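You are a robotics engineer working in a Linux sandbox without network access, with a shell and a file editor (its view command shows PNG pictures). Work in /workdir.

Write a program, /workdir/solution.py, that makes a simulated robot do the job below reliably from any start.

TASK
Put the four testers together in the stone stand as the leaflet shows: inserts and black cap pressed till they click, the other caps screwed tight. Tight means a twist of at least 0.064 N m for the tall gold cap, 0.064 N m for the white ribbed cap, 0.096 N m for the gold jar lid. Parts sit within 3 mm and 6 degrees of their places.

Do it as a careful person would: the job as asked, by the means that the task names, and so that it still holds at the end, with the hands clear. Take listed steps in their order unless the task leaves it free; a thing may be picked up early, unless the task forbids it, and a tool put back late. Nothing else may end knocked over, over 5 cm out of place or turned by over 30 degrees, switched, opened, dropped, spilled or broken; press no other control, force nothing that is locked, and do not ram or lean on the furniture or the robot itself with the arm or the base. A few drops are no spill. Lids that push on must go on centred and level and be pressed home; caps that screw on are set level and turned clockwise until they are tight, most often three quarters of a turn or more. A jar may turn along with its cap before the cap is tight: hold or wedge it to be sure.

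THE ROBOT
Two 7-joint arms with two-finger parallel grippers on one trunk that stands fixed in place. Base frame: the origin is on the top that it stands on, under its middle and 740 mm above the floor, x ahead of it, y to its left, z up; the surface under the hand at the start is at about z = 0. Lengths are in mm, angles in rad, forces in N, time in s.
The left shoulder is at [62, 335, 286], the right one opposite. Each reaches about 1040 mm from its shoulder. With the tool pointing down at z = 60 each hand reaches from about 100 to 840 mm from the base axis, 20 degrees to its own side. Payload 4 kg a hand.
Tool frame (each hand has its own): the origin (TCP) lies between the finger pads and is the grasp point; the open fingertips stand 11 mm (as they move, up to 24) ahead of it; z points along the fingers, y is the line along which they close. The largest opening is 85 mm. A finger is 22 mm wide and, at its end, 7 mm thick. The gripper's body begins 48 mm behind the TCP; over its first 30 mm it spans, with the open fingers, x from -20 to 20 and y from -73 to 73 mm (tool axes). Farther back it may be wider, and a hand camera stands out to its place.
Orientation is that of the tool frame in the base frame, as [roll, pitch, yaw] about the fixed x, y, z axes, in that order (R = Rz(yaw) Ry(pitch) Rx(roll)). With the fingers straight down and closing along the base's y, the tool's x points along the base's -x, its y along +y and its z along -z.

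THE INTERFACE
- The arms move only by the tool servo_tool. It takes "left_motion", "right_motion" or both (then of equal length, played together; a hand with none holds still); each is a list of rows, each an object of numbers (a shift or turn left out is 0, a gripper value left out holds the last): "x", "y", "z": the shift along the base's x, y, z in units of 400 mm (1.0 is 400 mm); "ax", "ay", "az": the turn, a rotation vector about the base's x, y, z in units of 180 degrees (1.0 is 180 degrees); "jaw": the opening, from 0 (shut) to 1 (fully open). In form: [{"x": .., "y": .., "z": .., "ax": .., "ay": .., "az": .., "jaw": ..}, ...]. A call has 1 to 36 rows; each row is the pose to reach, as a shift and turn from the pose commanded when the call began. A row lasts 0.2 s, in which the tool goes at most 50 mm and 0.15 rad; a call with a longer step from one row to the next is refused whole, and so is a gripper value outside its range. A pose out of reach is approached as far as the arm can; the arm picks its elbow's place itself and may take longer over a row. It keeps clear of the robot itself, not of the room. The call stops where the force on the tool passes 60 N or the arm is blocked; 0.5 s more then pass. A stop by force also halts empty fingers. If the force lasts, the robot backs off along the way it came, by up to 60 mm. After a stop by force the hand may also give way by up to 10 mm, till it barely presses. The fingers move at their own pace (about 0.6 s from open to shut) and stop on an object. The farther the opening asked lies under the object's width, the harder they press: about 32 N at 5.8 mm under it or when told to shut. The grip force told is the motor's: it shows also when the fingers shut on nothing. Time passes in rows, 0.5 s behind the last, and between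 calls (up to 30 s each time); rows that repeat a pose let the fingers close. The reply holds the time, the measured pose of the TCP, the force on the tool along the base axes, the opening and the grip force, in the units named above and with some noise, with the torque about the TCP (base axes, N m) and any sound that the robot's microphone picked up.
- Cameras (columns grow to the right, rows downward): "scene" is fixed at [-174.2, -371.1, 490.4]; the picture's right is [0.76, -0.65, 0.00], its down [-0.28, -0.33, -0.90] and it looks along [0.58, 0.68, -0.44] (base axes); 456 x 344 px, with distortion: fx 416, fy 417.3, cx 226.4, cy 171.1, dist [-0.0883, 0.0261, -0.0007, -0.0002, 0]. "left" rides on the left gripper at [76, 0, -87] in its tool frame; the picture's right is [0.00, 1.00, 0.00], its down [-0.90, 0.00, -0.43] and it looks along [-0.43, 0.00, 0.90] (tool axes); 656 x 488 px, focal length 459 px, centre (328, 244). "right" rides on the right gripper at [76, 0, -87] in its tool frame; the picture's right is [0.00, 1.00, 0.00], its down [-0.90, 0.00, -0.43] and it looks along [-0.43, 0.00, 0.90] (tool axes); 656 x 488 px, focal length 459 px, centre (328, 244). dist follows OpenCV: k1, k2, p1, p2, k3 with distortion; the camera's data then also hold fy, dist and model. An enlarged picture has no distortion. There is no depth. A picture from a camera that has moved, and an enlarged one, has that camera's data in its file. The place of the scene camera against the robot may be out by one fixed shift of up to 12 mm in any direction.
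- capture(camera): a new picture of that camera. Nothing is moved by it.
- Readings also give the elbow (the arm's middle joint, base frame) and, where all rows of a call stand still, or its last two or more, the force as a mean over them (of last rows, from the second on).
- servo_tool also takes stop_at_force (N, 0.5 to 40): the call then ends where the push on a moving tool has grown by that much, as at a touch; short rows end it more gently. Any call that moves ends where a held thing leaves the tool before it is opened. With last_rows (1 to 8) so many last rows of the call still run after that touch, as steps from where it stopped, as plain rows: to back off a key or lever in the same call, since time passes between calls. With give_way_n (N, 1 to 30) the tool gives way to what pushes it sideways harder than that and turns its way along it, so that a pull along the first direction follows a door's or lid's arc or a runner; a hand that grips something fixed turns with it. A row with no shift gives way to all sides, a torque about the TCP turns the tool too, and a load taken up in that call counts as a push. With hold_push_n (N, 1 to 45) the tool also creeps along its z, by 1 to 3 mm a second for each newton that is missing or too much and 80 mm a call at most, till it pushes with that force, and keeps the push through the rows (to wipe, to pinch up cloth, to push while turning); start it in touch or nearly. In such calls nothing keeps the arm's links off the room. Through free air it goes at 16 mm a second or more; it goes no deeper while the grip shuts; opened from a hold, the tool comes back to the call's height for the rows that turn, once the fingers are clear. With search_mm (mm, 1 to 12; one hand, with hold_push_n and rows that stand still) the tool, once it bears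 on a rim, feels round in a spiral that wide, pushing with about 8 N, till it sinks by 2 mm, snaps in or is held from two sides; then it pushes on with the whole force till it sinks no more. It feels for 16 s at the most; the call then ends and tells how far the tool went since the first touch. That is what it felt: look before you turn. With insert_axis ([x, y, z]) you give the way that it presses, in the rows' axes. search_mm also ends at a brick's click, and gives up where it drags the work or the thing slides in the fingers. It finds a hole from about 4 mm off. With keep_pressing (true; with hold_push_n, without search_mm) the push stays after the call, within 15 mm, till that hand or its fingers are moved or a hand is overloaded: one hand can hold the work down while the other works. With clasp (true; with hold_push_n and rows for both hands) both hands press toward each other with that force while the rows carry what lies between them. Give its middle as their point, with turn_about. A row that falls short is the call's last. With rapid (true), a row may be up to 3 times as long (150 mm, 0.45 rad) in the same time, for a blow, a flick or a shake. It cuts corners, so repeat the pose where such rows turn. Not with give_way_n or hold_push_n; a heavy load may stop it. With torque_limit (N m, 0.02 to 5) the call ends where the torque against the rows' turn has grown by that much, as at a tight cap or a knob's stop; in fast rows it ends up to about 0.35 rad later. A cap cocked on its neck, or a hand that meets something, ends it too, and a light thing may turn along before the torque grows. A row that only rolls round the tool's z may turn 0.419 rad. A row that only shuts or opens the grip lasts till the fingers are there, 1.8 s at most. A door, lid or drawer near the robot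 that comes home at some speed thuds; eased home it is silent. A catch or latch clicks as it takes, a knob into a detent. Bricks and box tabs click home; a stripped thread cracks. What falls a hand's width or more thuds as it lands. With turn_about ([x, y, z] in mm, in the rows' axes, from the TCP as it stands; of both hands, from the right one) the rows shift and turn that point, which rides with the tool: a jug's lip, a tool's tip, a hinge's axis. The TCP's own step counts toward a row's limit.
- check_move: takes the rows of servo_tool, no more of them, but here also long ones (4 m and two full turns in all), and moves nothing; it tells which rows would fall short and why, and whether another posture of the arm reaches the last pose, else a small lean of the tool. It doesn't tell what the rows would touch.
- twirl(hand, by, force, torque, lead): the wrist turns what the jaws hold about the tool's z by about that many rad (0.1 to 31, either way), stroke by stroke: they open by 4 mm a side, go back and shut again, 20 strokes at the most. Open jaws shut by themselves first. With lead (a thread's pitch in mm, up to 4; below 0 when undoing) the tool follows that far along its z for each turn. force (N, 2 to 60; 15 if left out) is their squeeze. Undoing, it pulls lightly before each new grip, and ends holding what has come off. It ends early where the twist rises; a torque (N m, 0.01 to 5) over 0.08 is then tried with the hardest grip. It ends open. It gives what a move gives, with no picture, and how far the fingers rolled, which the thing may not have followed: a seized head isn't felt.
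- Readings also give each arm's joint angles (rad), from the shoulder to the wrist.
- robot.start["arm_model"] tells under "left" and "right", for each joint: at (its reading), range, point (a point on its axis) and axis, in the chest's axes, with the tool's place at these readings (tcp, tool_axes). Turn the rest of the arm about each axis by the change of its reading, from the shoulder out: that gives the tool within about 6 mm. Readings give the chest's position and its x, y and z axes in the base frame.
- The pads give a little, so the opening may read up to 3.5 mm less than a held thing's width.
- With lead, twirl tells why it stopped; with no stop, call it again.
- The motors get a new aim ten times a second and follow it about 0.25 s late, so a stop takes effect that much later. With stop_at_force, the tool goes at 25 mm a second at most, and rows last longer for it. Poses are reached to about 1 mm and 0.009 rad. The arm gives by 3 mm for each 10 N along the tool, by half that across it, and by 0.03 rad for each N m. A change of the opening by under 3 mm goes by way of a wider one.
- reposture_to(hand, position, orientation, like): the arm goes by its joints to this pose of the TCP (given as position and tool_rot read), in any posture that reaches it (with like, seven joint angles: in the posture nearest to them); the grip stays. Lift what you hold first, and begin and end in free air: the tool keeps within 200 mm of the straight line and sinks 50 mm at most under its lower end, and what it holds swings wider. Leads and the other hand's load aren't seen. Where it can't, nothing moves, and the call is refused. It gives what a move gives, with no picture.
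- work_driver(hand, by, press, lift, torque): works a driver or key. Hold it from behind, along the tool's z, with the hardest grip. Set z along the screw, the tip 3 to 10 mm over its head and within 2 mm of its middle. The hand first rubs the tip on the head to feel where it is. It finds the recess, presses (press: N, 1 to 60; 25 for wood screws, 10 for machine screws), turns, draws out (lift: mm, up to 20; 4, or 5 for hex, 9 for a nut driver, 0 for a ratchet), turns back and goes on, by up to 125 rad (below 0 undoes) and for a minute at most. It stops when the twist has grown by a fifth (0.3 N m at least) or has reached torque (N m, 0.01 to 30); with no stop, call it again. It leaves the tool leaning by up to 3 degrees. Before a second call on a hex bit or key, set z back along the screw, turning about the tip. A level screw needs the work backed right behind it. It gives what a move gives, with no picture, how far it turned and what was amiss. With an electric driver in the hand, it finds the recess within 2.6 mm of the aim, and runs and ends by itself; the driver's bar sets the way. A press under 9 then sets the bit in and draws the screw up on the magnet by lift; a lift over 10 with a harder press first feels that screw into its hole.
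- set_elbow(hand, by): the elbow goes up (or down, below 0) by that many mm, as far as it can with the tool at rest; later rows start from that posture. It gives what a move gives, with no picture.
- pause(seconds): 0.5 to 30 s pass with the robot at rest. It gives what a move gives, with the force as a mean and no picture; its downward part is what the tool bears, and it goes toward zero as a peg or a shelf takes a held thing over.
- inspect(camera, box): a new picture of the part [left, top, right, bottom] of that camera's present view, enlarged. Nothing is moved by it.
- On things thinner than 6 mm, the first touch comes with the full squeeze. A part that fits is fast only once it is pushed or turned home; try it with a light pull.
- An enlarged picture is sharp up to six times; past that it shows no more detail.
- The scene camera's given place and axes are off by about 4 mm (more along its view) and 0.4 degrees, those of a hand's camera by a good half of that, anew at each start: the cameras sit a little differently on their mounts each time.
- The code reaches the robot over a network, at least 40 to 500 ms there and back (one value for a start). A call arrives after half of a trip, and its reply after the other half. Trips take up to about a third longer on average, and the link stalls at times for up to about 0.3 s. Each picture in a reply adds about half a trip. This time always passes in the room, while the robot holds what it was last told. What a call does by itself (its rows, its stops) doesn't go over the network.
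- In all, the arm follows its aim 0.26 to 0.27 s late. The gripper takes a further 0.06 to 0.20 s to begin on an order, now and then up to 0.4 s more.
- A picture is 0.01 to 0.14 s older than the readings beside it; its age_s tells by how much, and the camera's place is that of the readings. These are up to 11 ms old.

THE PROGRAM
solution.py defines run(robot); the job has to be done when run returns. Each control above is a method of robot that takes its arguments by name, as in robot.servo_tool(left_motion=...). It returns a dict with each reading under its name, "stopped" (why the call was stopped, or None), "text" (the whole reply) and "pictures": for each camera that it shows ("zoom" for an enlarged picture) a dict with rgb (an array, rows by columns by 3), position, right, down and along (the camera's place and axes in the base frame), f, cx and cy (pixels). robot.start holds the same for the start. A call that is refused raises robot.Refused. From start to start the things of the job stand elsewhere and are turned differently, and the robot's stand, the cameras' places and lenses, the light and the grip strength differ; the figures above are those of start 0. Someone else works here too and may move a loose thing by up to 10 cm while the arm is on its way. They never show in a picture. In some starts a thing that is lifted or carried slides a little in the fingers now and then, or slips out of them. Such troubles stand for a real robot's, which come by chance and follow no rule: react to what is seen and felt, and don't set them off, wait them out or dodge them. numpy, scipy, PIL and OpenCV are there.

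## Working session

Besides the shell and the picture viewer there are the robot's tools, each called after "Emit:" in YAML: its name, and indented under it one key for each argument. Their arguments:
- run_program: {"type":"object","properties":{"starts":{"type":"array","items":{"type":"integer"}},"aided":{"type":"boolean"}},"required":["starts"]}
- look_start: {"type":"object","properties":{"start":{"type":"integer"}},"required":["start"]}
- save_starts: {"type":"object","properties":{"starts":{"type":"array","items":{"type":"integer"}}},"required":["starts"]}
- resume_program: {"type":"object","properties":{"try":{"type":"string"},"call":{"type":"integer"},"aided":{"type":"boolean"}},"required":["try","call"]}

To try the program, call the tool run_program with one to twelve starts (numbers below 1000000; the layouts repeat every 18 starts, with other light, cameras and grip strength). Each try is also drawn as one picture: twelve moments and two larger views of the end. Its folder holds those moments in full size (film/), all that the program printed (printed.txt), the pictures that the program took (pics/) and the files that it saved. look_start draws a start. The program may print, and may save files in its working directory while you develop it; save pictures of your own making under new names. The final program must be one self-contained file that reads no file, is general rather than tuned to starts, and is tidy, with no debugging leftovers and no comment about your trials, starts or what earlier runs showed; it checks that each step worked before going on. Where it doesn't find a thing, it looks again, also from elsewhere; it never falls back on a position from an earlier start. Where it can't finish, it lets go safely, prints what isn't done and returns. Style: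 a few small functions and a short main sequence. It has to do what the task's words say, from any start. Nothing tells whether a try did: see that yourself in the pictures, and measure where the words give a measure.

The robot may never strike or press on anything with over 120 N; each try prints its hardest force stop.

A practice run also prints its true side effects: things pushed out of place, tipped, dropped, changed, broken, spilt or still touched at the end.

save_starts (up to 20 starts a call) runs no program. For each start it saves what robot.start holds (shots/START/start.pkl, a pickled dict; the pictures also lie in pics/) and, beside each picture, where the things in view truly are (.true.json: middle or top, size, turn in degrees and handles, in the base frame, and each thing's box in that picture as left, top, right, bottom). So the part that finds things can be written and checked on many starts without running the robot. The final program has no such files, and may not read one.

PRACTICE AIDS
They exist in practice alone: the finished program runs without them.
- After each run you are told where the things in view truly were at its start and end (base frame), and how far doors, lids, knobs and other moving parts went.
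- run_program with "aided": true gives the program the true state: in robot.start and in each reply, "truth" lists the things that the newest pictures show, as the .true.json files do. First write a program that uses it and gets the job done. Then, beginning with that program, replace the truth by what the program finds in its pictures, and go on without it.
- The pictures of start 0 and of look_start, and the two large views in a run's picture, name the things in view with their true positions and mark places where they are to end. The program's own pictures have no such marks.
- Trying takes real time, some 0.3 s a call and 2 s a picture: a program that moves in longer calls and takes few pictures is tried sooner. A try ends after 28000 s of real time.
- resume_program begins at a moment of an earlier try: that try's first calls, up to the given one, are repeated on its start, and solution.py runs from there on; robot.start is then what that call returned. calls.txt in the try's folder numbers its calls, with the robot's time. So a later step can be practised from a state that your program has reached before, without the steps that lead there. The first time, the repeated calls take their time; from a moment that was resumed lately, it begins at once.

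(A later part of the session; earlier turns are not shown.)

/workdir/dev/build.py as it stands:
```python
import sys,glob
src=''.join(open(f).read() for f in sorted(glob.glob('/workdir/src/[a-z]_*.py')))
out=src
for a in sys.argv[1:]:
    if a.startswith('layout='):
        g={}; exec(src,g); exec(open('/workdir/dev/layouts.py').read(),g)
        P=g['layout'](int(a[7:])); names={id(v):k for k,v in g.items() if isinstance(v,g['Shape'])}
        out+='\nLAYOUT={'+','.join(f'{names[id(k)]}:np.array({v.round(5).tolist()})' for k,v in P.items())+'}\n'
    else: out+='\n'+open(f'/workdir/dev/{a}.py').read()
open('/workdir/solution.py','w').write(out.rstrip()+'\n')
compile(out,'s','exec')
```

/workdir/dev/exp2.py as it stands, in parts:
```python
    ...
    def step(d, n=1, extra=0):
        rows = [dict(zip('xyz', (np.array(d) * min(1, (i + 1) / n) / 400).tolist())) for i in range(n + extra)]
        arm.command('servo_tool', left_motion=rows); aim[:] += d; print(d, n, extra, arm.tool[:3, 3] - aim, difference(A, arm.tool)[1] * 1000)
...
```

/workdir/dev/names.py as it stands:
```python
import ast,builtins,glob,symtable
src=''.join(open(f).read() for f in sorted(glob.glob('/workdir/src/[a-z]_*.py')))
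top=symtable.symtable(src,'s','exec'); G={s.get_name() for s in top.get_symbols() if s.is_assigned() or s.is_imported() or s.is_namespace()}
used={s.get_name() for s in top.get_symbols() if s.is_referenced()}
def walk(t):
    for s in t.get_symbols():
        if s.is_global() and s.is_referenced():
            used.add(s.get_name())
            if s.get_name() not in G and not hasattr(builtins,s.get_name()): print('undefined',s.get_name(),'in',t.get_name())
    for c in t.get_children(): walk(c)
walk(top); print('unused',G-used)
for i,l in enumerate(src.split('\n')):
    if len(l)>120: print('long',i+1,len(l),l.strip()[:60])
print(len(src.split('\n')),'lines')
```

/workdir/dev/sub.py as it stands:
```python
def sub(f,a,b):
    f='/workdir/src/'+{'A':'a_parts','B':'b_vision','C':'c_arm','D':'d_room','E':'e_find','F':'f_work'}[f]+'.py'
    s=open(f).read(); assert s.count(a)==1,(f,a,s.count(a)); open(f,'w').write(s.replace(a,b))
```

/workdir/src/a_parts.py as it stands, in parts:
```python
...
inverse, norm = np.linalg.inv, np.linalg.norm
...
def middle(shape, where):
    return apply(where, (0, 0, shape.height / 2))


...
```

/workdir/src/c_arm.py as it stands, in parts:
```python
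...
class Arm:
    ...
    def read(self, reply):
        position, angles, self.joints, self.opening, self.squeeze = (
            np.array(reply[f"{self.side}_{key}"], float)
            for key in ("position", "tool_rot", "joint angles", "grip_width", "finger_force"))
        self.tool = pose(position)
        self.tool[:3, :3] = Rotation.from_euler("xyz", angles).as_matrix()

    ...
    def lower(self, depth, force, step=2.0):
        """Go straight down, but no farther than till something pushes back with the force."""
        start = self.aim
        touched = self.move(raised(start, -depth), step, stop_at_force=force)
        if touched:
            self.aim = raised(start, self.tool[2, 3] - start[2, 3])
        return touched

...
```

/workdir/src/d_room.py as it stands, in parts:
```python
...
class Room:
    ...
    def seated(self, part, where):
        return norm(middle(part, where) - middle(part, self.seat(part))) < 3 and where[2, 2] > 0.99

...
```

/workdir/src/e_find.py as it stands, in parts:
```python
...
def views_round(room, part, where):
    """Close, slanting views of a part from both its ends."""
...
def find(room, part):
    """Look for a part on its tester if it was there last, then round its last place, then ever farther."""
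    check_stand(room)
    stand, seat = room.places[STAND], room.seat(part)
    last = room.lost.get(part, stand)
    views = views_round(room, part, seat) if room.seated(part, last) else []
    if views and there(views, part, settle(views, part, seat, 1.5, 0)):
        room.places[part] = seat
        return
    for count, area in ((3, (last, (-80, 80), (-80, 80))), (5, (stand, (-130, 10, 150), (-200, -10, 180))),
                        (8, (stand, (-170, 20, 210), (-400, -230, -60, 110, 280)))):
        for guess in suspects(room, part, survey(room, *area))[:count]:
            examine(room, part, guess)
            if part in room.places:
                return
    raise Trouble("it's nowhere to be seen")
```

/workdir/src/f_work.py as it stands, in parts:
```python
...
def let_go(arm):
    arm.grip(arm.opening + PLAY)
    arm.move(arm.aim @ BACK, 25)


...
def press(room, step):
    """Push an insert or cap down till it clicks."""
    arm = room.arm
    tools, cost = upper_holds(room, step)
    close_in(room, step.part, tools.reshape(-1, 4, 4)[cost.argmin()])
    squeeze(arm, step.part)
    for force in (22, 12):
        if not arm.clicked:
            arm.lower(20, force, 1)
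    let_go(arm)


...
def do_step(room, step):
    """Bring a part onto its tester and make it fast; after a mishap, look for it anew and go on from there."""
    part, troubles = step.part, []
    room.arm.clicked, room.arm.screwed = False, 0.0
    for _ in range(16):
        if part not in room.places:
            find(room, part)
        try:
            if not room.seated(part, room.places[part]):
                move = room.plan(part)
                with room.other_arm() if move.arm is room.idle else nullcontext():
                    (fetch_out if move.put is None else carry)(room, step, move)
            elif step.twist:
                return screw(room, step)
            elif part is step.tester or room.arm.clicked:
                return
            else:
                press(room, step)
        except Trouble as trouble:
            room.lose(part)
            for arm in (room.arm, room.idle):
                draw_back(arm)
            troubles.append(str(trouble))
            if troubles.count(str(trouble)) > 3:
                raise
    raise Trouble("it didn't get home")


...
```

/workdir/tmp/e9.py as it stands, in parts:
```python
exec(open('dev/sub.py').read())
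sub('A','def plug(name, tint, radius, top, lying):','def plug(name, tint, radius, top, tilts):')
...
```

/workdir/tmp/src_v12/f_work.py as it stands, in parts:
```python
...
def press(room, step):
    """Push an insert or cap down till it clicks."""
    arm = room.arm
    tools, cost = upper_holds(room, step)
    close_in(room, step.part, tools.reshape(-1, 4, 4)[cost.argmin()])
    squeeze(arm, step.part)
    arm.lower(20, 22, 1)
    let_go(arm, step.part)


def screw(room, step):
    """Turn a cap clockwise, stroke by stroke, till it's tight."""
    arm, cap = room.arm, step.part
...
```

View /workdir/tmp/m.png

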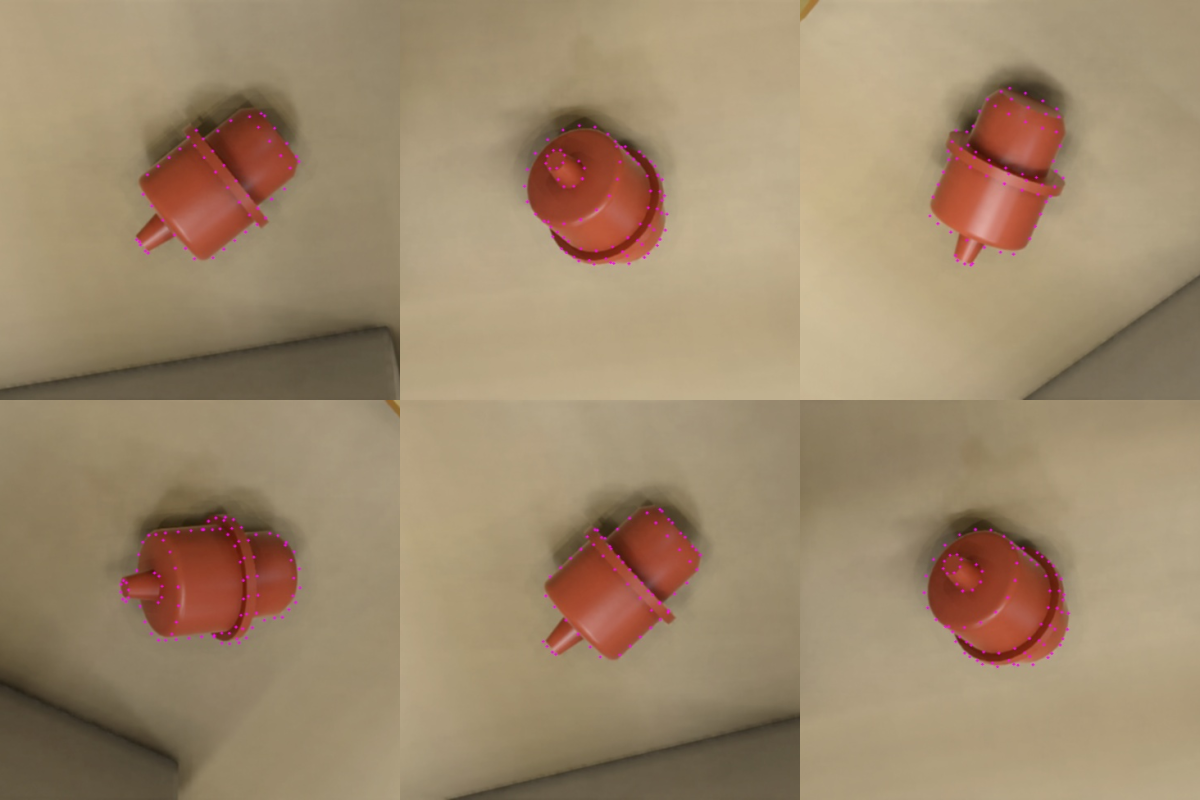

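```bash
cd /workdir; export OMP_NUM_THREADS=1; python - <<'E'
exec(open('dev/sub.py').read())
sub('E','''    """Look for a part on its tester if it was there last, then round its last place, then ever farther."""''','''    """Look for a part on its tester if it was over that last, then round its last place, then ever farther."""''')
sub('E','''    views = views_round(room, part, seat) if room.seated(part, last) else []''','''    views = views_round(room, part, seat) if norm((middle(part, last) - middle(part, seat))[:2]) < 15 else []''')
E
cat dev/drop.py; grep -n "black cap" -A14 runs/019_start55/log.txt | cut -c1-200 | tail -42; python dev/names.py; python dev/build.py hook trace
```

```text
DROPS = {INNER_LID: 1, DRIPPER: 1, BALL: 1}
STEPS = [s for s in STEPS if s.part in DROPS or s.part in {STEP_OF[p].tester for p in DROPS}]
_lih2 = look_in_hand
def look_in_hand(arm, part, held):
    v = _lih2(arm, part, held); room = ROOM[0]
    if DROPS.get(part):
        DROPS[part] -= 1; rng = np.random.default_rng(int(abs(arm.joints[0]) * 1e4 + arm.robot.last['t'] * 10))
        arm.move(raised(arm.aim, rng.uniform(80, 130)), 20)
        if part is INNER_LID:
            spot = next(room.free_spots(part, arm.aim))
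            tools = np.array([pose(spot + (0, 0, 70), yaw, pi + 1.15) for yaw in np.arange(0, 6.2, .2)])
            room.travel(tools[room.cost(tools, 30).argmin()]); arm.grip(40); arm.grip(40)
        else:
            v = rng.normal(0, 1, 3) * (5, 5, 0); w = rng.normal(0, 1, 3) * (2, 2, 0)
            way = [pose(v * k) @ arm.aim @ nudge(np.r_[0, 0, 0, w * k]) for k in range(1, 6)]
            arm.follow(way[:2]); arm.follow(way[2:], part.width + 25)
        note('DROP', part.name, middle(part, arm.tool @ held)); room.lost[part] = arm.tool @ held
        raise Trouble('dropped')
    return v
_ds = do_step
def do_step(room, step):
    if step.tester is not step.part and step.tester not in room.places: return
    try: _ds(room, step)
    except Trouble as e:
        note('FAILED', step.part.name, e); print('FAILED', step.part.name, e); room.lose(step.part)
51-MATCH cream jar 0.73 [207.4 310.5  18.4] tilt=0 None
52-  #58 l servo_ 20 t=127.7 p=[212.7, 307.3, 43.7] F=[-0.2, -0.1, 0.1] Tz=-0.01 yaw=-0.507 w=52.6 g=0.1 {'stop_at_force': 5}  
53-  #59 l servo_ 1 t=129.2 p=[212.6, 307.3, 43.6] F=[0.2, 0.1, -0.3] Tz=0.01 yaw=-0.513 w=42.5 g=23.1   
54-HELD cream jar [207.2 310.3  18.4] tilt=0 None
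55-  #61 l servo_ 7 t=131.9 p=[213.4, 307.2, 102.9] F=[0.2, -0.2, 0.5] Tz=0.0 yaw=-0.513 w=0.1 g=17.3  stopped in row 7 (left hand): the held thing left the tool 
56-TROUBLE carry the hand was stopped: stopped in row 7 (left hand): the held thing left the tool; the commanded pose is now the measured one
--
462:STEP black cap 795.4
463:CARRY black cap left [275.8 162.1  97.3] tilt=0 slopes 25 25
464-  #423 l repost 0 t=800.0 p=[165.5, 109.9, 192.7] F=[0.5, -0.6, -0.4] Tz=0.03 yaw=-2.098 w=33.0 g=0.1   
465-  #424 l servo_ 3 t=801.2 p=[165.0, 110.2, 122.6] F=[-0.1, -0.1, 0.2] Tz=-0.01 yaw=-2.096 w=33.0 g=0.1   
466-  #425 l servo_ 1 t=802.6 p=[165.2, 110.2, 122.7] F=[0.9, -0.7, 0.1] Tz=0.02 yaw=-2.096 w=34.8 g=0.0   
467:MATCH black cap 0.79 [189.4 151.6  15.5] tilt=0 None
468-  #427 l servo_ 20 t=807.4 p=[185.6, 145.1, 36.2] F=[0.7, 0.4, -1.0] Tz=0.02 yaw=-2.096 w=34.8 g=0.0 {'stop_at_force': 5}  
469-  #428 l servo_ 1 t=808.5 p=[185.6, 145.1, 36.2] F=[0.2, 0.0, 0.1] Tz=-0.02 yaw=-2.096 w=24.4 g=23.0   
470:HELD black cap [189.3 151.6  15.5] tilt=0 None
471-  #430 l servo_ 7 t=810.7 p=[185.9, 144.8, 96.6] F=[0.1, -0.3, -0.4] Tz=-0.02 yaw=-2.096 w=24.4 g=23.0   
472-  #431 l servo_ 3 t=811.9 p=[185.2, 145.4, 189.6] F=[0.4, -0.7, 0.5] Tz=-0.05 yaw=-2.096 w=24.4 g=22.7   
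473-  #432 l repost 0 t=813.7 p=[276.3, 154.3, 189.7] F=[-0.4, 0.4, -0.3] Tz=0.0 yaw=-1.565 w=24.4 g=23.1   
474-  #433 l servo_ 1 t=814.5 p=[276.1, 154.7, 169.5] F=[-0.4, 0.4, 0.2] Tz=-0.02 yaw=-1.569 w=24.4 g=23.0   
475:HELD black cap [276.1 162.2 148.8] tilt=0 None
476-LIKE 0.72
477-  #435 l servo_ 6 t=816.5 p=[275.9, 154.7, 150.4] F=[0.3, 0.3, 0.3] Tz=-0.02 yaw=-1.567 w=24.4 g=22.8   
478-  #436 l servo_ 15 t=819.6 p=[276.4, 154.4, 118.3] F=[0.2, 0.6, 0.2] Tz=0.01 yaw=-1.567 w=24.4 g=22.7 {'stop_at_force': 6} stopped in row 13 (left hand): FORCE 
479-  #437 l servo_ 1 t=821.1 p=[275.4, 154.3, 118.4] F=[0.0, 0.3, -0.1] Tz=-0.01 yaw=-1.567 w=34.9 g=0.0   {'heard': 'snap'}
480-  #438 l servo_ 4 t=822.6 p=[275.3, 114.3, 204.3] F=[-0.4, 0.5, -0.1] Tz=-0.01 yaw=-1.567 w=34.9 g=0.0   
481:MATCH black cap 0.81 [276.1 161.8  97.3] tilt=0 None
482:DONE black cap True 0.0
483-STEP tall gold cap 822.6
484-CARRY tall gold cap left [275.8 218.1  94.7] tilt=0 slopes 25 25
485-  #440 l repost 0 t=832.6 p=[386.3, 9.3, 204.5] F=[0.0, 0.3, 0.2] Tz=-0.01 yaw=1.307 w=34.9 g=0.0   
486-  #441 l servo_ 4 t=834.0 p=[386.8, 8.9, 120.0] F=[0.7, 0.6, 0.5] Tz=0.02 yaw=1.309 w=34.9 g=0.2   
487-  #442 l servo_ 1 t=835.3 p=[386.8, 8.9, 120.3] F=[-0.2, 0.4, 0.6] Tz=0.0 yaw=1.307 w=30.7 g=0.1   
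488-MATCH tall gold cap 0.95 [398.8  55.3  14.6] tilt=0 None
489-  #444 l servo_ 20 t=840.0 p=[396.8, 48.5, 34.2] F=[1.2, -0.2, -0.2] Tz=-0.03 yaw=1.309 w=30.7 g=0.1 {'stop_at_force': 5}  
490-  #445 l servo_ 1 t=841.6 p=[396.8, 48.3, 34.5] F=[0.0, -0.4, 0.1] Tz=-0.01 yaw=1.309 w=20.9 g=23.0   
491-HELD tall gold cap [398.7  55.3  14.6] tilt=0 None
492-  #447 l servo_ 7 t=843.8 p=[396.7, 47.9, 94.7] F=[-0.6, -0.3, 1.0] Tz=0.01 yaw=1.309 w=20.9 g=22.5   
493-  #448 l servo_ 3 t=845.0 p=[397.2, 48.5, 189.1] F=[0.7, 1.0, -0.7] Tz=0.01 yaw=1.309 w=20.9 g=23.1   
494-  #449 l repost 0 t=852.6 p=[336.9, 181.7, 190.2] F=[-0.5, -0.3, -0.7] Tz=0.02 yaw=-0.447 w=20.9 g=22.4   
495-  #450 l repost 0 t=860.2 p=[279.4, 224.5, 189.7] F=[-0.9, 0.4, -0.2] Tz=0.04 yaw=-2.089 w=20.9 g=23.0   
496-  #451 l servo_ 2 t=861.2 p=[279.6, 224.4, 157.5] F=[-0.1, -0.1, -0.1] Tz=-0.01 yaw=-2.089 w=20.9 g=23.3   
unused {'run'}
1266 lines
```

```bash
cd /workdir; grep -n "snap\|^STEP\|^DONE" runs/019_start55/log.txt | cut -c1-210; ls runs/019_start55 runs/019_start55/film; tail -5 runs/019_start55/calls.txt | cut -c1-200; for r in runs/019_start5[34567] runs/015_*; do echo $r; awk '/^STEP black/{p=1} /^STEP tall/{p=0} p' $r/log.txt | grep "stop_at_force': \(6\|22\|12\)\|snap" | cut -c1-190; done
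```

```text
45:STEP cream jar 89.9
101:DONE cream jar False 0.0
102:STEP oil bottle 207.2
147:DONE oil bottle False 0.0
148:STEP spray bottle 272.3
169:DONE spray bottle False 0.0
170:STEP roll-on bottle 299.0
215:DONE roll-on bottle False 0.0
216:STEP inner lid 360.1
272:  #255 l servo_ 21 t=453.8 p=[275.8, 50.3, 86.5] F=[0.5, 0.9, 0.8] Tz=-0.04 yaw=-1.571 w=12.2 g=22.8 {'stop_at_force': 22} stopped in row 13 (left hand): FORCE {'heard': 'snap'}
275:DONE inner lid True 0.0
276:STEP red dripper 456.2
292:  #271 l servo_ 8 t=490.4 p=[276.1, 105.7, 101.5] F=[0.1, -0.3, 0.9] Tz=-0.01 yaw=-1.571 w=12.3 g=22.4 {'stop_at_force': 6} stopped in row 6 (left hand): FORCE {'heard': 'snap'}
296:DONE red dripper True 0.0
297:STEP spray pump 492.8
341:  #315 l servo_ 21 t=584.4 p=[280.0, 158.1, 105.4] F=[0.3, 0.4, 1.7] Tz=-0.05 yaw=-0.784 w=19.4 g=22.9 {'stop_at_force': 22} stopped in row 17 (left hand): FORCE {'heard': 'snap'}
344:DONE spray pump True 0.0
345:STEP roller ball 586.9
361:  #331 l servo_ 8 t=608.1 p=[275.6, 217.9, 113.2] F=[0.5, 0.1, 0.5] Tz=-0.02 yaw=-1.571 w=12.7 g=23.1 {'stop_at_force': 6} stopped in row 7 (left hand): FORCE {'heard': 'snap'}
365:DONE roller ball True 0.0
366:STEP gold jar lid 610.4
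413:DONE gold jar lid False 8.0
414:STEP white ribbed cap 707.0
461:DONE white ribbed cap False 9.5
462:STEP black cap 795.4
479:  #437 l servo_ 1 t=821.1 p=[275.4, 154.3, 118.4] F=[0.0, 0.3, -0.1] Tz=-0.01 yaw=-1.567 w=34.9 g=0.0   {'heard': 'snap'}
482:DONE black cap True 0.0
483:STEP tall gold cap 822.6
530:DONE tall gold cap False 9.7
runs/019_start55:
calls.txt
film
film.png
log.txt
pics
printed.txt
shots.pkl
solution.py

runs/019_start55/film:
00_0s.png
01_27s.png
02_81s.png
03_135s.png
04_174s.png
05_218s.png
06_300s.png
07_373s.png
08_475s.png
09_601s.png
10_834s.png
11_938s.png
481 932.4 s servo_tool
482 933.4 s servo_tool
483 934.7 s servo_tool
484 936.3 s servo_tool
485 938.4 s reposture_to
runs/019_start53
  #345 l servo_ 15 t=698.5 p=[275.4, 252.9, 117.3] F=[-0.2, 0.2, -0.6] Tz=-0.02 yaw=-1.569 w=24.4 g=44.3 {'stop_at_force': 6} stopped in row 13 (left hand): FORCE {'heard': 'snap'}
runs/019_start54
  #338 l servo_ 15 t=658.4 p=[276.2, 252.8, 116.7] F=[0.8, -0.6, -1.0] Tz=0.02 yaw=-1.569 w=24.8 g=36.6 {'stop_at_force': 6} stopped in row 13 (left hand): FORCE {'heard': 'snap'}
runs/019_start55
  #436 l servo_ 15 t=819.6 p=[276.4, 154.4, 118.3] F=[0.2, 0.6, 0.2] Tz=0.01 yaw=-1.567 w=24.4 g=22.7 {'stop_at_force': 6} stopped in row 13 (left hand): FORCE 
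  #437 l servo_ 1 t=821.1 p=[275.4, 154.3, 118.4] F=[0.0, 0.3, -0.1] Tz=-0.01 yaw=-1.567 w=34.9 g=0.0   {'heard': 'snap'}
runs/019_start56
  #366 l servo_ 15 t=702.1 p=[275.9, 571.3, 116.8] F=[-1.5, 0.1, -0.7] Tz=-0.02 yaw=1.583 w=24.6 g=31.6 {'stop_at_force': 6} stopped in row 13 (left hand): FORCE {'heard': 'snap'}
runs/019_start57
  #430 l servo_ 15 t=997.4 p=[225.3, 511.9, 115.8] F=[0.3, -0.5, 1.1] Tz=0.0 yaw=1.573 w=24.5 g=37.8 {'stop_at_force': 6} stopped in row 13 (left hand): FORCE 
  #440 l servo_ 21 t=1017.1 p=[225.8, 522.0, 116.5] F=[-0.1, 0.2, 0.9] Tz=0.02 yaw=1.567 w=24.4 g=37.5 {'stop_at_force': 22} stopped in row 11 (left hand): FORCE {'heard': 'snap'}
runs/015_start46
  #1080 l servo_ 15 t=1969.2 p=[291.7, 176.8, 123.6] F=[0.6, 0.1, 1.0] Tz=0.02 yaw=0.78 w=24.5 g=30.3 {'stop_at_force': 6} stopped in row 10 (left hand): FORCE 
  #1081 l servo_ 3 t=1978.2 p=[290.7, 178.5, 111.0] F=[0.0, -0.5, 1.6] Tz=0.03 yaw=0.758 w=23.9 g=31.1 {'hold_push_n': 9, 'search_mm': 4, 'insert_axis': [0, 0, -1]} stopped in row 3 (left ha
runs/015_start47
  #1503 l servo_ 15 t=2990.1 p=[276.7, 260.2, 128.4] F=[-0.2, 0.0, 1.3] Tz=0.02 yaw=-1.31 w=24.5 g=36.7 {'stop_at_force': 6} stopped in row 9 (left hand): FORCE 
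  #1504 l servo_ 3 t=2993.9 p=[276.3, 259.5, 116.6] F=[0.0, 0.7, -0.1] Tz=-0.05 yaw=-1.309 w=24.5 g=37.1 {'hold_push_n': 9, 'search_mm': 4, 'insert_axis': [0, 0, -1]} stopped in row 3 (left 
```

```bash
cd /workdir; export OMP_NUM_THREADS=1; python - <<'E'
exec(open('dev/sub.py').read())
sub('F','''    """Push an insert or cap down till it clicks."""''','''    """Push an insert or cap firmly down, and tell whether it has clicked."""''')
sub('F','''    for force in (22, 12):
        if not arm.clicked:
            arm.lower(20, force, 1)
    let_go(arm)
''','''    arm.lower(20, 22, 1)
    if not arm.clicked:
        arm.lower(20, 12, 1)
    let_go(arm)
    return arm.clicked
''')
sub('F','''            elif part is step.tester or room.arm.clicked:
                return
            else:
                press(room, step)
''','''            elif part is step.tester or press(room, step):
                return
''')
E
python dev/names.py; python dev/build.py hook trace; cp -r src tmp/src_v14
```

```text
unused {'run'}
1265 lines
```

Emit:
run_program:
  starts: [58,59,60,61,62,63,64,65]

```text
start 58: the program ran to its end; ended at 905 s after 455 calls; force stops 0; side effects: none; picture: runs/020_start58/film.png
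truly, at the start (base frame, mm): square roll-on bottle middle [317.0, 369.0, 32.0], turned 90.0 degrees; square spray bottle middle [155.0, 267.0, 34.0], turned 21.0 degrees; square oil bottle middle [228.0, 416.0, 26.0], turned -158.0 degrees; square cream jar middle [371.0, 335.0, 19.0], turned 70.0 degrees; roller ball middle [401.0, 263.0, 54.0], turned -90.0 degrees; tall gold cap middle [362.0, 43.0, 15.0], turned 174.0 degrees; spray pump middle [162.0, 166.0, 10.0], turned 89.0 degrees; black spray cap middle [433.0, 83.0, 16.0], turned -34.0 degrees; red dripper middle [401.0, 167.0, 53.0], turned -90.0 degrees; white ribbed cap middle [431.0, 32.0, 14.0], turned -150.0 degrees; inner lid middle [490.0, 68.0, 7.0], turned 78.0 degrees; gold jar lid middle [244.0, -28.0, 11.0], turned -60.0 degrees; teal t-shirt middle [445.0, 654.0, 18.0]; yellow basket middle [436.0, 655.0, 23.0], turned 90.0 degrees; brush cup middle [266.0, -130.0, 50.0], turned -85.0 degrees; stone tester stand middle [276.0, 180.0, 20.0], turned -90.0 degrees
truly, at the end (base frame, mm): square roll-on bottle middle [276.0, 268.0, 56.0], turned 1.0 degrees; square spray bottle middle [276.0, 212.0, 58.0], turned 90.0 degrees; square oil bottle middle [276.0, 156.0, 50.0], turned 92.0 degrees; square cream jar middle [276.0, 100.0, 43.0], turned 1.0 degrees; roller ball middle [276.0, 268.0, 91.0], turned 166.0 degrees; tall gold cap middle [276.0, 268.0, 91.0], turned 41.0 degrees; spray pump middle [276.0, 212.0, 73.0], turned -106.0 degrees; black spray cap middle [276.0, 212.0, 96.0], turned -4.0 degrees; red dripper middle [276.0, 156.0, 78.0], turned -102.0 degrees; white ribbed cap middle [276.0, 156.0, 78.0], turned 34.0 degrees; inner lid middle [276.0, 100.0, 64.0], turned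 139.0 degrees; gold jar lid middle [276.0, 100.0, 63.0], turned 63.0 degrees; right post wall middle [278.0, -335.0, 90.0], turned -90.0 degrees
put back cream jar 143.2
put back oil bottle 214.1
The four testers are together.

start 59: the program ran to its end; ended at 915 s after 438 calls; force stops 0; side effects: none; picture: runs/020_start59/film.png
truly, at the start (base frame, mm): square roll-on bottle middle [131.0, 280.0, 32.0], turned -28.0 degrees; square spray bottle middle [431.0, 294.0, 34.0], turned 48.0 degrees; square oil bottle middle [306.0, 330.0, 26.0], turned 176.0 degrees; square cream jar middle [189.0, 228.0, 19.0], turned 96.0 degrees; roller ball middle [401.0, 213.0, 54.0], turned -90.0 degrees; spray pump middle [157.0, 156.0, 10.0], turned -140.0 degrees; black spray cap middle [367.0, -99.0, 16.0], turned -156.0 degrees; red dripper middle [401.0, 117.0, 53.0], turned -90.0 degrees; white ribbed cap middle [358.0, -27.0, 14.0], turned -142.0 degrees; inner lid middle [93.0, -57.0, 7.0], turned -47.0 degrees; gold jar lid middle [356.0, 73.0, 11.0], turned -89.0 degrees; teal t-shirt middle [445.0, 604.0, 18.0]; stone tester stand middle [276.0, 130.0, 20.0], turned -90.0 degrees; yellow basket middle [436.0, 605.0, 23.0], turned 90.0 degrees; tester leaflet middle [629.0, 170.0, 133.0], turned -94.0 degrees; brush cup middle [266.0, -180.0, 50.0], turned -85.0 degrees
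truly, at the end (base frame, mm): square roll-on bottle middle [276.0, 218.0, 56.0], turned 3.0 degrees; square spray bottle middle [276.0, 162.0, 58.0], turned -90.0 degrees; square oil bottle middle [276.0, 106.0, 50.0], turned 91.0 degrees; square cream jar middle [276.0, 50.0, 43.0], turned 180.0 degrees; roller ball middle [276.0, 218.0, 91.0], turned 93.0 degrees; tall gold cap middle [276.0, 218.0, 91.0], turned -163.0 degrees; spray pump middle [276.0, 162.0, 73.0], turned -74.0 degrees; black spray cap middle [276.0, 162.0, 96.0], turned 53.0 degrees; red dripper middle [276.0, 106.0, 78.0], turned -44.0 degrees; white ribbed cap middle [276.0, 106.0, 78.0], turned 10.0 degrees; inner lid middle [276.0, 50.0, 64.0], turned -107.0 degrees; gold jar lid middle [276.0, 50.0, 63.0], turned 75.0 degrees; right post wall middle [278.0, -385.0, 90.0], turned -90.0 degrees; left post wall middle [278.0, -349.0, 90.0], turned -90.0 degrees
find cream jar 146.4
The four testers are together.

start 60: the program ran to its end; ended at 897 s after 391 calls; force stops 0; side effects: none; picture: runs/020_start60/film.png
truly, at the start (base frame, mm): square roll-on bottle middle [357.0, 302.0, 32.0], turned 146.0 degrees; square spray bottle middle [195.0, 104.0, 34.0], turned -72.0 degrees; square oil bottle middle [309.0, 284.0, 26.0], turned 98.0 degrees; square cream jar middle [439.0, 283.0, 19.0], turned 66.0 degrees; roller ball middle [401.0, 213.0, 54.0], turned -90.0 degrees; tall gold cap middle [346.0, -97.0, 15.0], turned 58.0 degrees; black spray cap middle [501.0, 181.0, 16.0], turned 120.0 degrees; red dripper middle [401.0, 117.0, 53.0], turned -90.0 degrees; white ribbed cap middle [417.0, 68.0, 14.0], turned 8.0 degrees; inner lid middle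 [359.0, 38.0, 7.0], turned -106.0 degrees; gold jar lid middle [221.0, -54.0, 11.0], turned -112.0 degrees; teal t-shirt middle [445.0, 604.0, 18.0]; yellow basket middle [436.0, 605.0, 23.0], turned 90.0 degrees; folded teal t-shirt middle [181.0, 590.0, 31.0], turned -89.0 degrees; folded teal t-shirt middle [186.0, 597.0, 10.0], turned -91.0 degrees; stone tester stand middle [276.0, 130.0, 20.0], turned -90.0 degrees
truly, at the end (base frame, mm): square roll-on bottle middle [276.0, 218.0, 56.0], turned 89.0 degrees; square spray bottle middle [276.0, 162.0, 58.0], turned 180.0 degrees; square oil bottle middle [276.0, 106.0, 50.0], turned 90.0 degrees; square cream jar middle [276.0, 49.0, 43.0], turned -90.0 degrees; roller ball middle [401.0, 213.0, 54.0], turned -90.0 degrees; tall gold cap middle [346.0, -97.0, 15.0], turned 58.0 degrees; spray pump middle [150.0, -160.0, 9.0], turned -90.0 degrees; black spray cap middle [501.0, 181.0, 16.0], turned 120.0 degrees; red dripper middle [276.0, 106.0, 78.0], turned -105.0 degrees; white ribbed cap middle [417.0, 68.0, 14.0], turned 8.0 degrees; inner lid middle [276.0, 49.0, 64.0], turned -58.0 degrees; gold jar lid middle [221.0, -54.0, 11.0], turned -112.0 degrees; right post wall middle [278.0, -385.0, 90.0], turned -90.0 degrees; left post wall middle [278.0, -349.0, 90.0], turned -90.0 degrees; sloping side wall middle [278.0, -304.0, 52.0], turned -90.0 degrees
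find cream jar 161.5
put back spray bottle 314.5
put back spray bottle 355.0
put back spray bottle 396.8
put back inner lid 506.8
find spray pump 700.0
find spray pump 760.1
find spray pump 824.7
Stopped at the spray pump: reposture_to was refused: it found no way there; nothing moved. Not done: spray pump, roller ball, gold jar lid, white ribbed cap, black cap, tall gold cap

start 61: the program ran to its end; ended at 848 s after 428 calls; force stops 0; side effects: none; picture: runs/020_start61/film.png
truly, at the start (base frame, mm): square roll-on bottle middle [413.0, 430.0, 32.0], turned -5.0 degrees; square spray bottle middle [176.0, 370.0, 34.0], turned -7.0 degrees; square oil bottle middle [347.0, 216.0, 26.0], turned 90.0 degrees; square cream jar middle [306.0, 349.0, 19.0], turned 173.0 degrees; roller ball middle [401.0, 263.0, 54.0], turned -90.0 degrees; tall gold cap middle [505.0, 227.0, 15.0], turned -50.0 degrees; spray pump middle [457.0, -72.0, 10.0], turned 137.0 degrees; black spray cap middle [355.0, 74.0, 16.0], turned -101.0 degrees; red dripper middle [401.0, 167.0, 53.0], turned -90.0 degrees; white ribbed cap middle [345.0, 261.0, 14.0], turned -9.0 degrees; inner lid middle [411.0, 34.0, 7.0], turned 92.0 degrees; gold jar lid middle [182.0, 63.0, 11.0], turned 79.0 degrees; brush cup middle [266.0, -130.0, 50.0], turned -85.0 degrees; stone tester stand middle [276.0, 180.0, 20.0], turned -90.0 degrees; teal t-shirt middle [445.0, 654.0, 18.0]; yellow basket middle [436.0, 655.0, 23.0], turned 90.0 degrees
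truly, at the end (base frame, mm): square roll-on bottle middle [276.0, 268.0, 56.0], turned 2.0 degrees; square spray bottle middle [276.0, 212.0, 58.0], turned -91.0 degrees; square oil bottle middle [276.0, 156.0, 50.0], turned 2.0 degrees; square cream jar middle [276.0, 100.0, 43.0], turned 91.0 degrees; roller ball middle [276.0, 268.0, 91.0], turned -177.0 degrees; tall gold cap middle [276.0, 268.0, 91.0], turned -152.0 degrees; black spray cap middle [276.0, 212.0, 96.0], turned -163.0 degrees; red dripper middle [276.0, 156.0, 78.0], turned -178.0 degrees; white ribbed cap middle [276.0, 156.0, 78.0], turned 82.0 degrees; inner lid middle [276.0, 100.0, 65.0], turned 27.0 degrees; gold jar lid middle [276.0, 100.0, 63.0], turned -96.0 degrees; right post wall middle [278.0, -335.0, 90.0], turned -90.0 degrees; left post wall middle [278.0, -299.0, 90.0], turned -90.0 degrees
put back gold jar lid 491.6
The four testers are together.

start 62: the program ran to its end; ended at 1277 s after 566 calls; force stops 0; side effects: none; picture: runs/020_start62/film.png
truly, at the start (base frame, mm): square roll-on bottle middle [461.0, 388.0, 32.0], turned 96.0 degrees; square spray bottle middle [191.0, 120.0, 34.0], turned 27.0 degrees; square oil bottle middle [57.0, 426.0, 26.0], turned -107.0 degrees; square cream jar middle [252.0, 448.0, 19.0], turned 68.0 degrees; roller ball middle [401.0, 313.0, 54.0], turned -90.0 degrees; tall gold cap middle [468.0, 441.0, 15.0], turned 95.0 degrees; spray pump middle [418.0, 136.0, 10.0], turned 156.0 degrees; black spray cap middle [481.0, 312.0, 16.0], turned 178.0 degrees; red dripper middle [401.0, 217.0, 53.0], turned -90.0 degrees; white ribbed cap middle [202.0, 388.0, 14.0], turned -19.0 degrees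; inner lid middle [506.0, 243.0, 7.0], turned 148.0 degrees; gold jar lid middle [441.0, 8.0, 11.0], turned 134.0 degrees; teal t-shirt middle [445.0, 704.0, 18.0]; yellow basket middle [436.0, 705.0, 23.0], turned 90.0 degrees; brush cup middle [266.0, -80.0, 50.0], turned -85.0 degrees; tester leaflet middle [645.0, 274.0, 133.0], turned -91.0 degrees
truly, at the end (base frame, mm): square roll-on bottle middle [276.0, 318.0, 56.0], turned -180.0 degrees; square spray bottle middle [276.0, 262.0, 58.0], turned -90.0 degrees; square oil bottle middle [276.0, 206.0, 50.0], turned 92.0 degrees; square cream jar middle [276.0, 150.0, 43.0], turned 91.0 degrees; tall gold cap middle [276.0, 318.0, 91.0], turned 62.0 degrees; black spray cap middle [276.0, 262.0, 97.0], turned -122.0 degrees; white ribbed cap middle [276.0, 206.0, 78.0], turned 28.0 degrees; gold jar lid middle [276.0, 150.0, 63.0], turned 62.0 degrees; right post wall middle [278.0, -285.0, 90.0], turned -90.0 degrees
find oil bottle 167.7
put back roll-on bottle 433.5
put back red dripper 559.8
find gold jar lid 815.6
put back tall gold cap 1156.5
The four testers are together.

start 63: the program ran to its end; ended at 690 s after 329 calls; force stops 0; side effects: none; picture: runs/020_start63/film.png
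truly, at the start (base frame, mm): square roll-on bottle middle [463.0, 392.0, 32.0], turned -64.0 degrees; square spray bottle middle [266.0, 455.0, 34.0], turned -114.0 degrees; square oil bottle middle [195.0, 451.0, 26.0], turned -135.0 degrees; square cream jar middle [374.0, 409.0, 19.0], turned 70.0 degrees; roller ball middle [401.0, 313.0, 54.0], turned -90.0 degrees; tall gold cap middle [455.0, 251.0, 15.0], turned -168.0 degrees; spray pump middle [396.0, 148.0, 10.0], turned 74.0 degrees; black spray cap middle [489.0, 196.0, 16.0], turned -83.0 degrees; red dripper middle [401.0, 217.0, 53.0], turned -90.0 degrees; inner lid middle [188.0, 186.0, 7.0], turned 20.0 degrees; gold jar lid middle [366.0, 16.0, 11.0], turned -180.0 degrees; brush cup middle [266.0, -80.0, 50.0], turned -85.0 degrees; stone tester stand middle [276.0, 230.0, 20.0], turned -90.0 degrees; pocket front middle [401.0, -160.0, 32.0], turned 90.0 degrees; pocket divider middle [446.0, -160.0, 42.0], turned 90.0 degrees; sloping side wall middle [278.0, -162.0, 52.0], turned -90.0 degrees
truly, at the end (base frame, mm): square spray bottle middle [276.0, 262.0, 58.0], turned -180.0 degrees; square oil bottle middle [276.0, 206.0, 50.0], turned 180.0 degrees; square cream jar middle [276.0, 150.0, 43.0], turned 90.0 degrees; roller ball middle [401.0, 313.0, 54.0], turned -90.0 degrees; spray pump middle [450.0, 99.0, 9.0], turned -180.0 degrees; black spray cap middle [489.0, 196.0, 16.0], turned -83.0 degrees; red dripper middle [276.0, 206.0, 78.0], turned -30.0 degrees; inner lid middle [276.0, 150.0, 64.0], turned -58.0 degrees; gold jar lid middle [366.0, 16.0, 11.0], turned -180.0 degrees
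put back spray pump 427.8
find spray pump 441.8
put back spray pump 507.9
find spray pump 521.9
put back spray pump 590.1
find spray pump 604.1
put back spray pump 670.7
Stopped at the spray pump: reposture_to was refused: it found no way there; nothing moved. Not done: spray pump, roller ball, gold jar lid, white ribbed cap, black cap, tall gold cap

start 64: the program ran to its end; ended at 1005 s after 434 calls; force stops 0; side effects: none; picture: runs/020_start64/film.png
truly, at the start (base frame, mm): square spray bottle middle [362.0, 385.0, 34.0], turned -51.0 degrees; square oil bottle middle [333.0, 306.0, 26.0], turned 12.0 degrees; square cream jar middle [248.0, -41.0, 19.0], turned -56.0 degrees; roller ball middle [401.0, 213.0, 54.0], turned -90.0 degrees; tall gold cap middle [218.0, -115.0, 15.0], turned 93.0 degrees; spray pump middle [475.0, 16.0, 10.0], turned 12.0 degrees; black spray cap middle [348.0, 132.0, 16.0], turned -174.0 degrees; red dripper middle [401.0, 117.0, 53.0], turned -90.0 degrees; white ribbed cap middle [469.0, 253.0, 14.0], turned 11.0 degrees; inner lid middle [422.0, -48.0, 7.0], turned -75.0 degrees; gold jar lid middle [164.0, 225.0, 11.0], turned -91.0 degrees; brush cup middle [266.0, -180.0, 50.0], turned -85.0 degrees; stone tester stand middle [276.0, 130.0, 20.0], turned -90.0 degrees; pocket divider middle [446.0, -260.0, 42.0], turned 90.0 degrees; pocket front middle [401.0, -260.0, 32.0], turned 90.0 degrees; sloping side wall middle [278.0, -262.0, 52.0], turned -90.0 degrees
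truly, at the end (base frame, mm): square roll-on bottle middle [276.0, 218.0, 56.0], turned 88.0 degrees; square spray bottle middle [276.0, 162.0, 58.0], turned -90.0 degrees; square oil bottle middle [276.0, 106.0, 50.0], turned -88.0 degrees; square cream jar middle [276.0, 50.0, 43.0], turned 2.0 degrees; roller ball middle [276.0, 218.0, 91.0], turned 148.0 degrees; tall gold cap middle [276.0, 218.0, 91.0], turned 1.0 degrees; spray pump middle [276.0, 162.0, 73.0], turned -72.0 degrees; black spray cap middle [276.0, 162.0, 97.0], turned 70.0 degrees; white ribbed cap middle [276.0, 106.0, 78.0], turned -107.0 degrees; gold jar lid middle [276.0, 50.0, 63.0], turned -177.0 degrees; right post wall middle [278.0, -385.0, 90.0], turned -90.0 degrees; left post wall middle [278.0, -348.0, 90.0], turned -90.0 degrees; sloping side wall middle [278.0, -304.0, 52.0], turned -90.0 degrees
find black cap 786.8
The four testers are together.

start 65: the program ran to its end; ended at 936 s after 442 calls; force stops 0; side effects: none; picture: runs/020_start65/film.png
truly, at the start (base frame, mm): square roll-on bottle middle [488.0, 388.0, 32.0], turned 56.0 degrees; square spray bottle middle [276.0, 439.0, 34.0], turned -2.0 degrees; square oil bottle middle [180.0, 190.0, 26.0], turned 78.0 degrees; square cream jar middle [419.0, 408.0, 19.0], turned 6.0 degrees; roller ball middle [401.0, 313.0, 54.0], turned -90.0 degrees; tall gold cap middle [488.0, 247.0, 15.0], turned -139.0 degrees; spray pump middle [177.0, 252.0, 10.0], turned -73.0 degrees; black spray cap middle [451.0, 164.0, 16.0], turned 45.0 degrees; red dripper middle [401.0, 217.0, 53.0], turned -90.0 degrees; white ribbed cap middle [85.0, 135.0, 14.0], turned 89.0 degrees; inner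 lid middle [295.0, 29.0, 7.0], turned -114.0 degrees; gold jar lid middle [396.0, 54.0, 11.0], turned -86.0 degrees; brush cup middle [266.0, -80.0, 50.0], turned -85.0 degrees; stone tester stand middle [276.0, 230.0, 20.0], turned -90.0 degrees; pocket divider middle [446.0, -160.0, 42.0], turned 90.0 degrees; pocket front middle [401.0, -160.0, 32.0], turned 90.0 degrees
truly, at the end (base frame, mm): square roll-on bottle middle [276.0, 318.0, 56.0], turned -92.0 degrees; square spray bottle middle [276.0, 262.0, 58.0], turned -90.0 degrees; square oil bottle middle [276.0, 206.0, 50.0], turned 2.0 degrees; square cream jar middle [276.0, 150.0, 43.0], turned 91.0 degrees; tall gold cap middle [276.0, 318.0, 91.0], turned -109.0 degrees; spray pump middle [276.0, 262.0, 73.0], turned 15.0 degrees; black spray cap middle [276.0, 262.0, 96.0], turned 60.0 degrees; red dripper middle [276.0, 206.0, 78.0], turned 46.0 degrees; white ribbed cap middle [276.0, 206.0, 78.0], turned -119.0 degrees; inner lid middle [276.0, 150.0, 64.0], turned 99.0 degrees; gold jar lid middle [276.0, 150.0, 63.0], turned -158.0 degrees; right post wall middle [278.0, -285.0, 90.0], turned -90.0 degrees
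find inner lid 282.7
The four testers are together.
```

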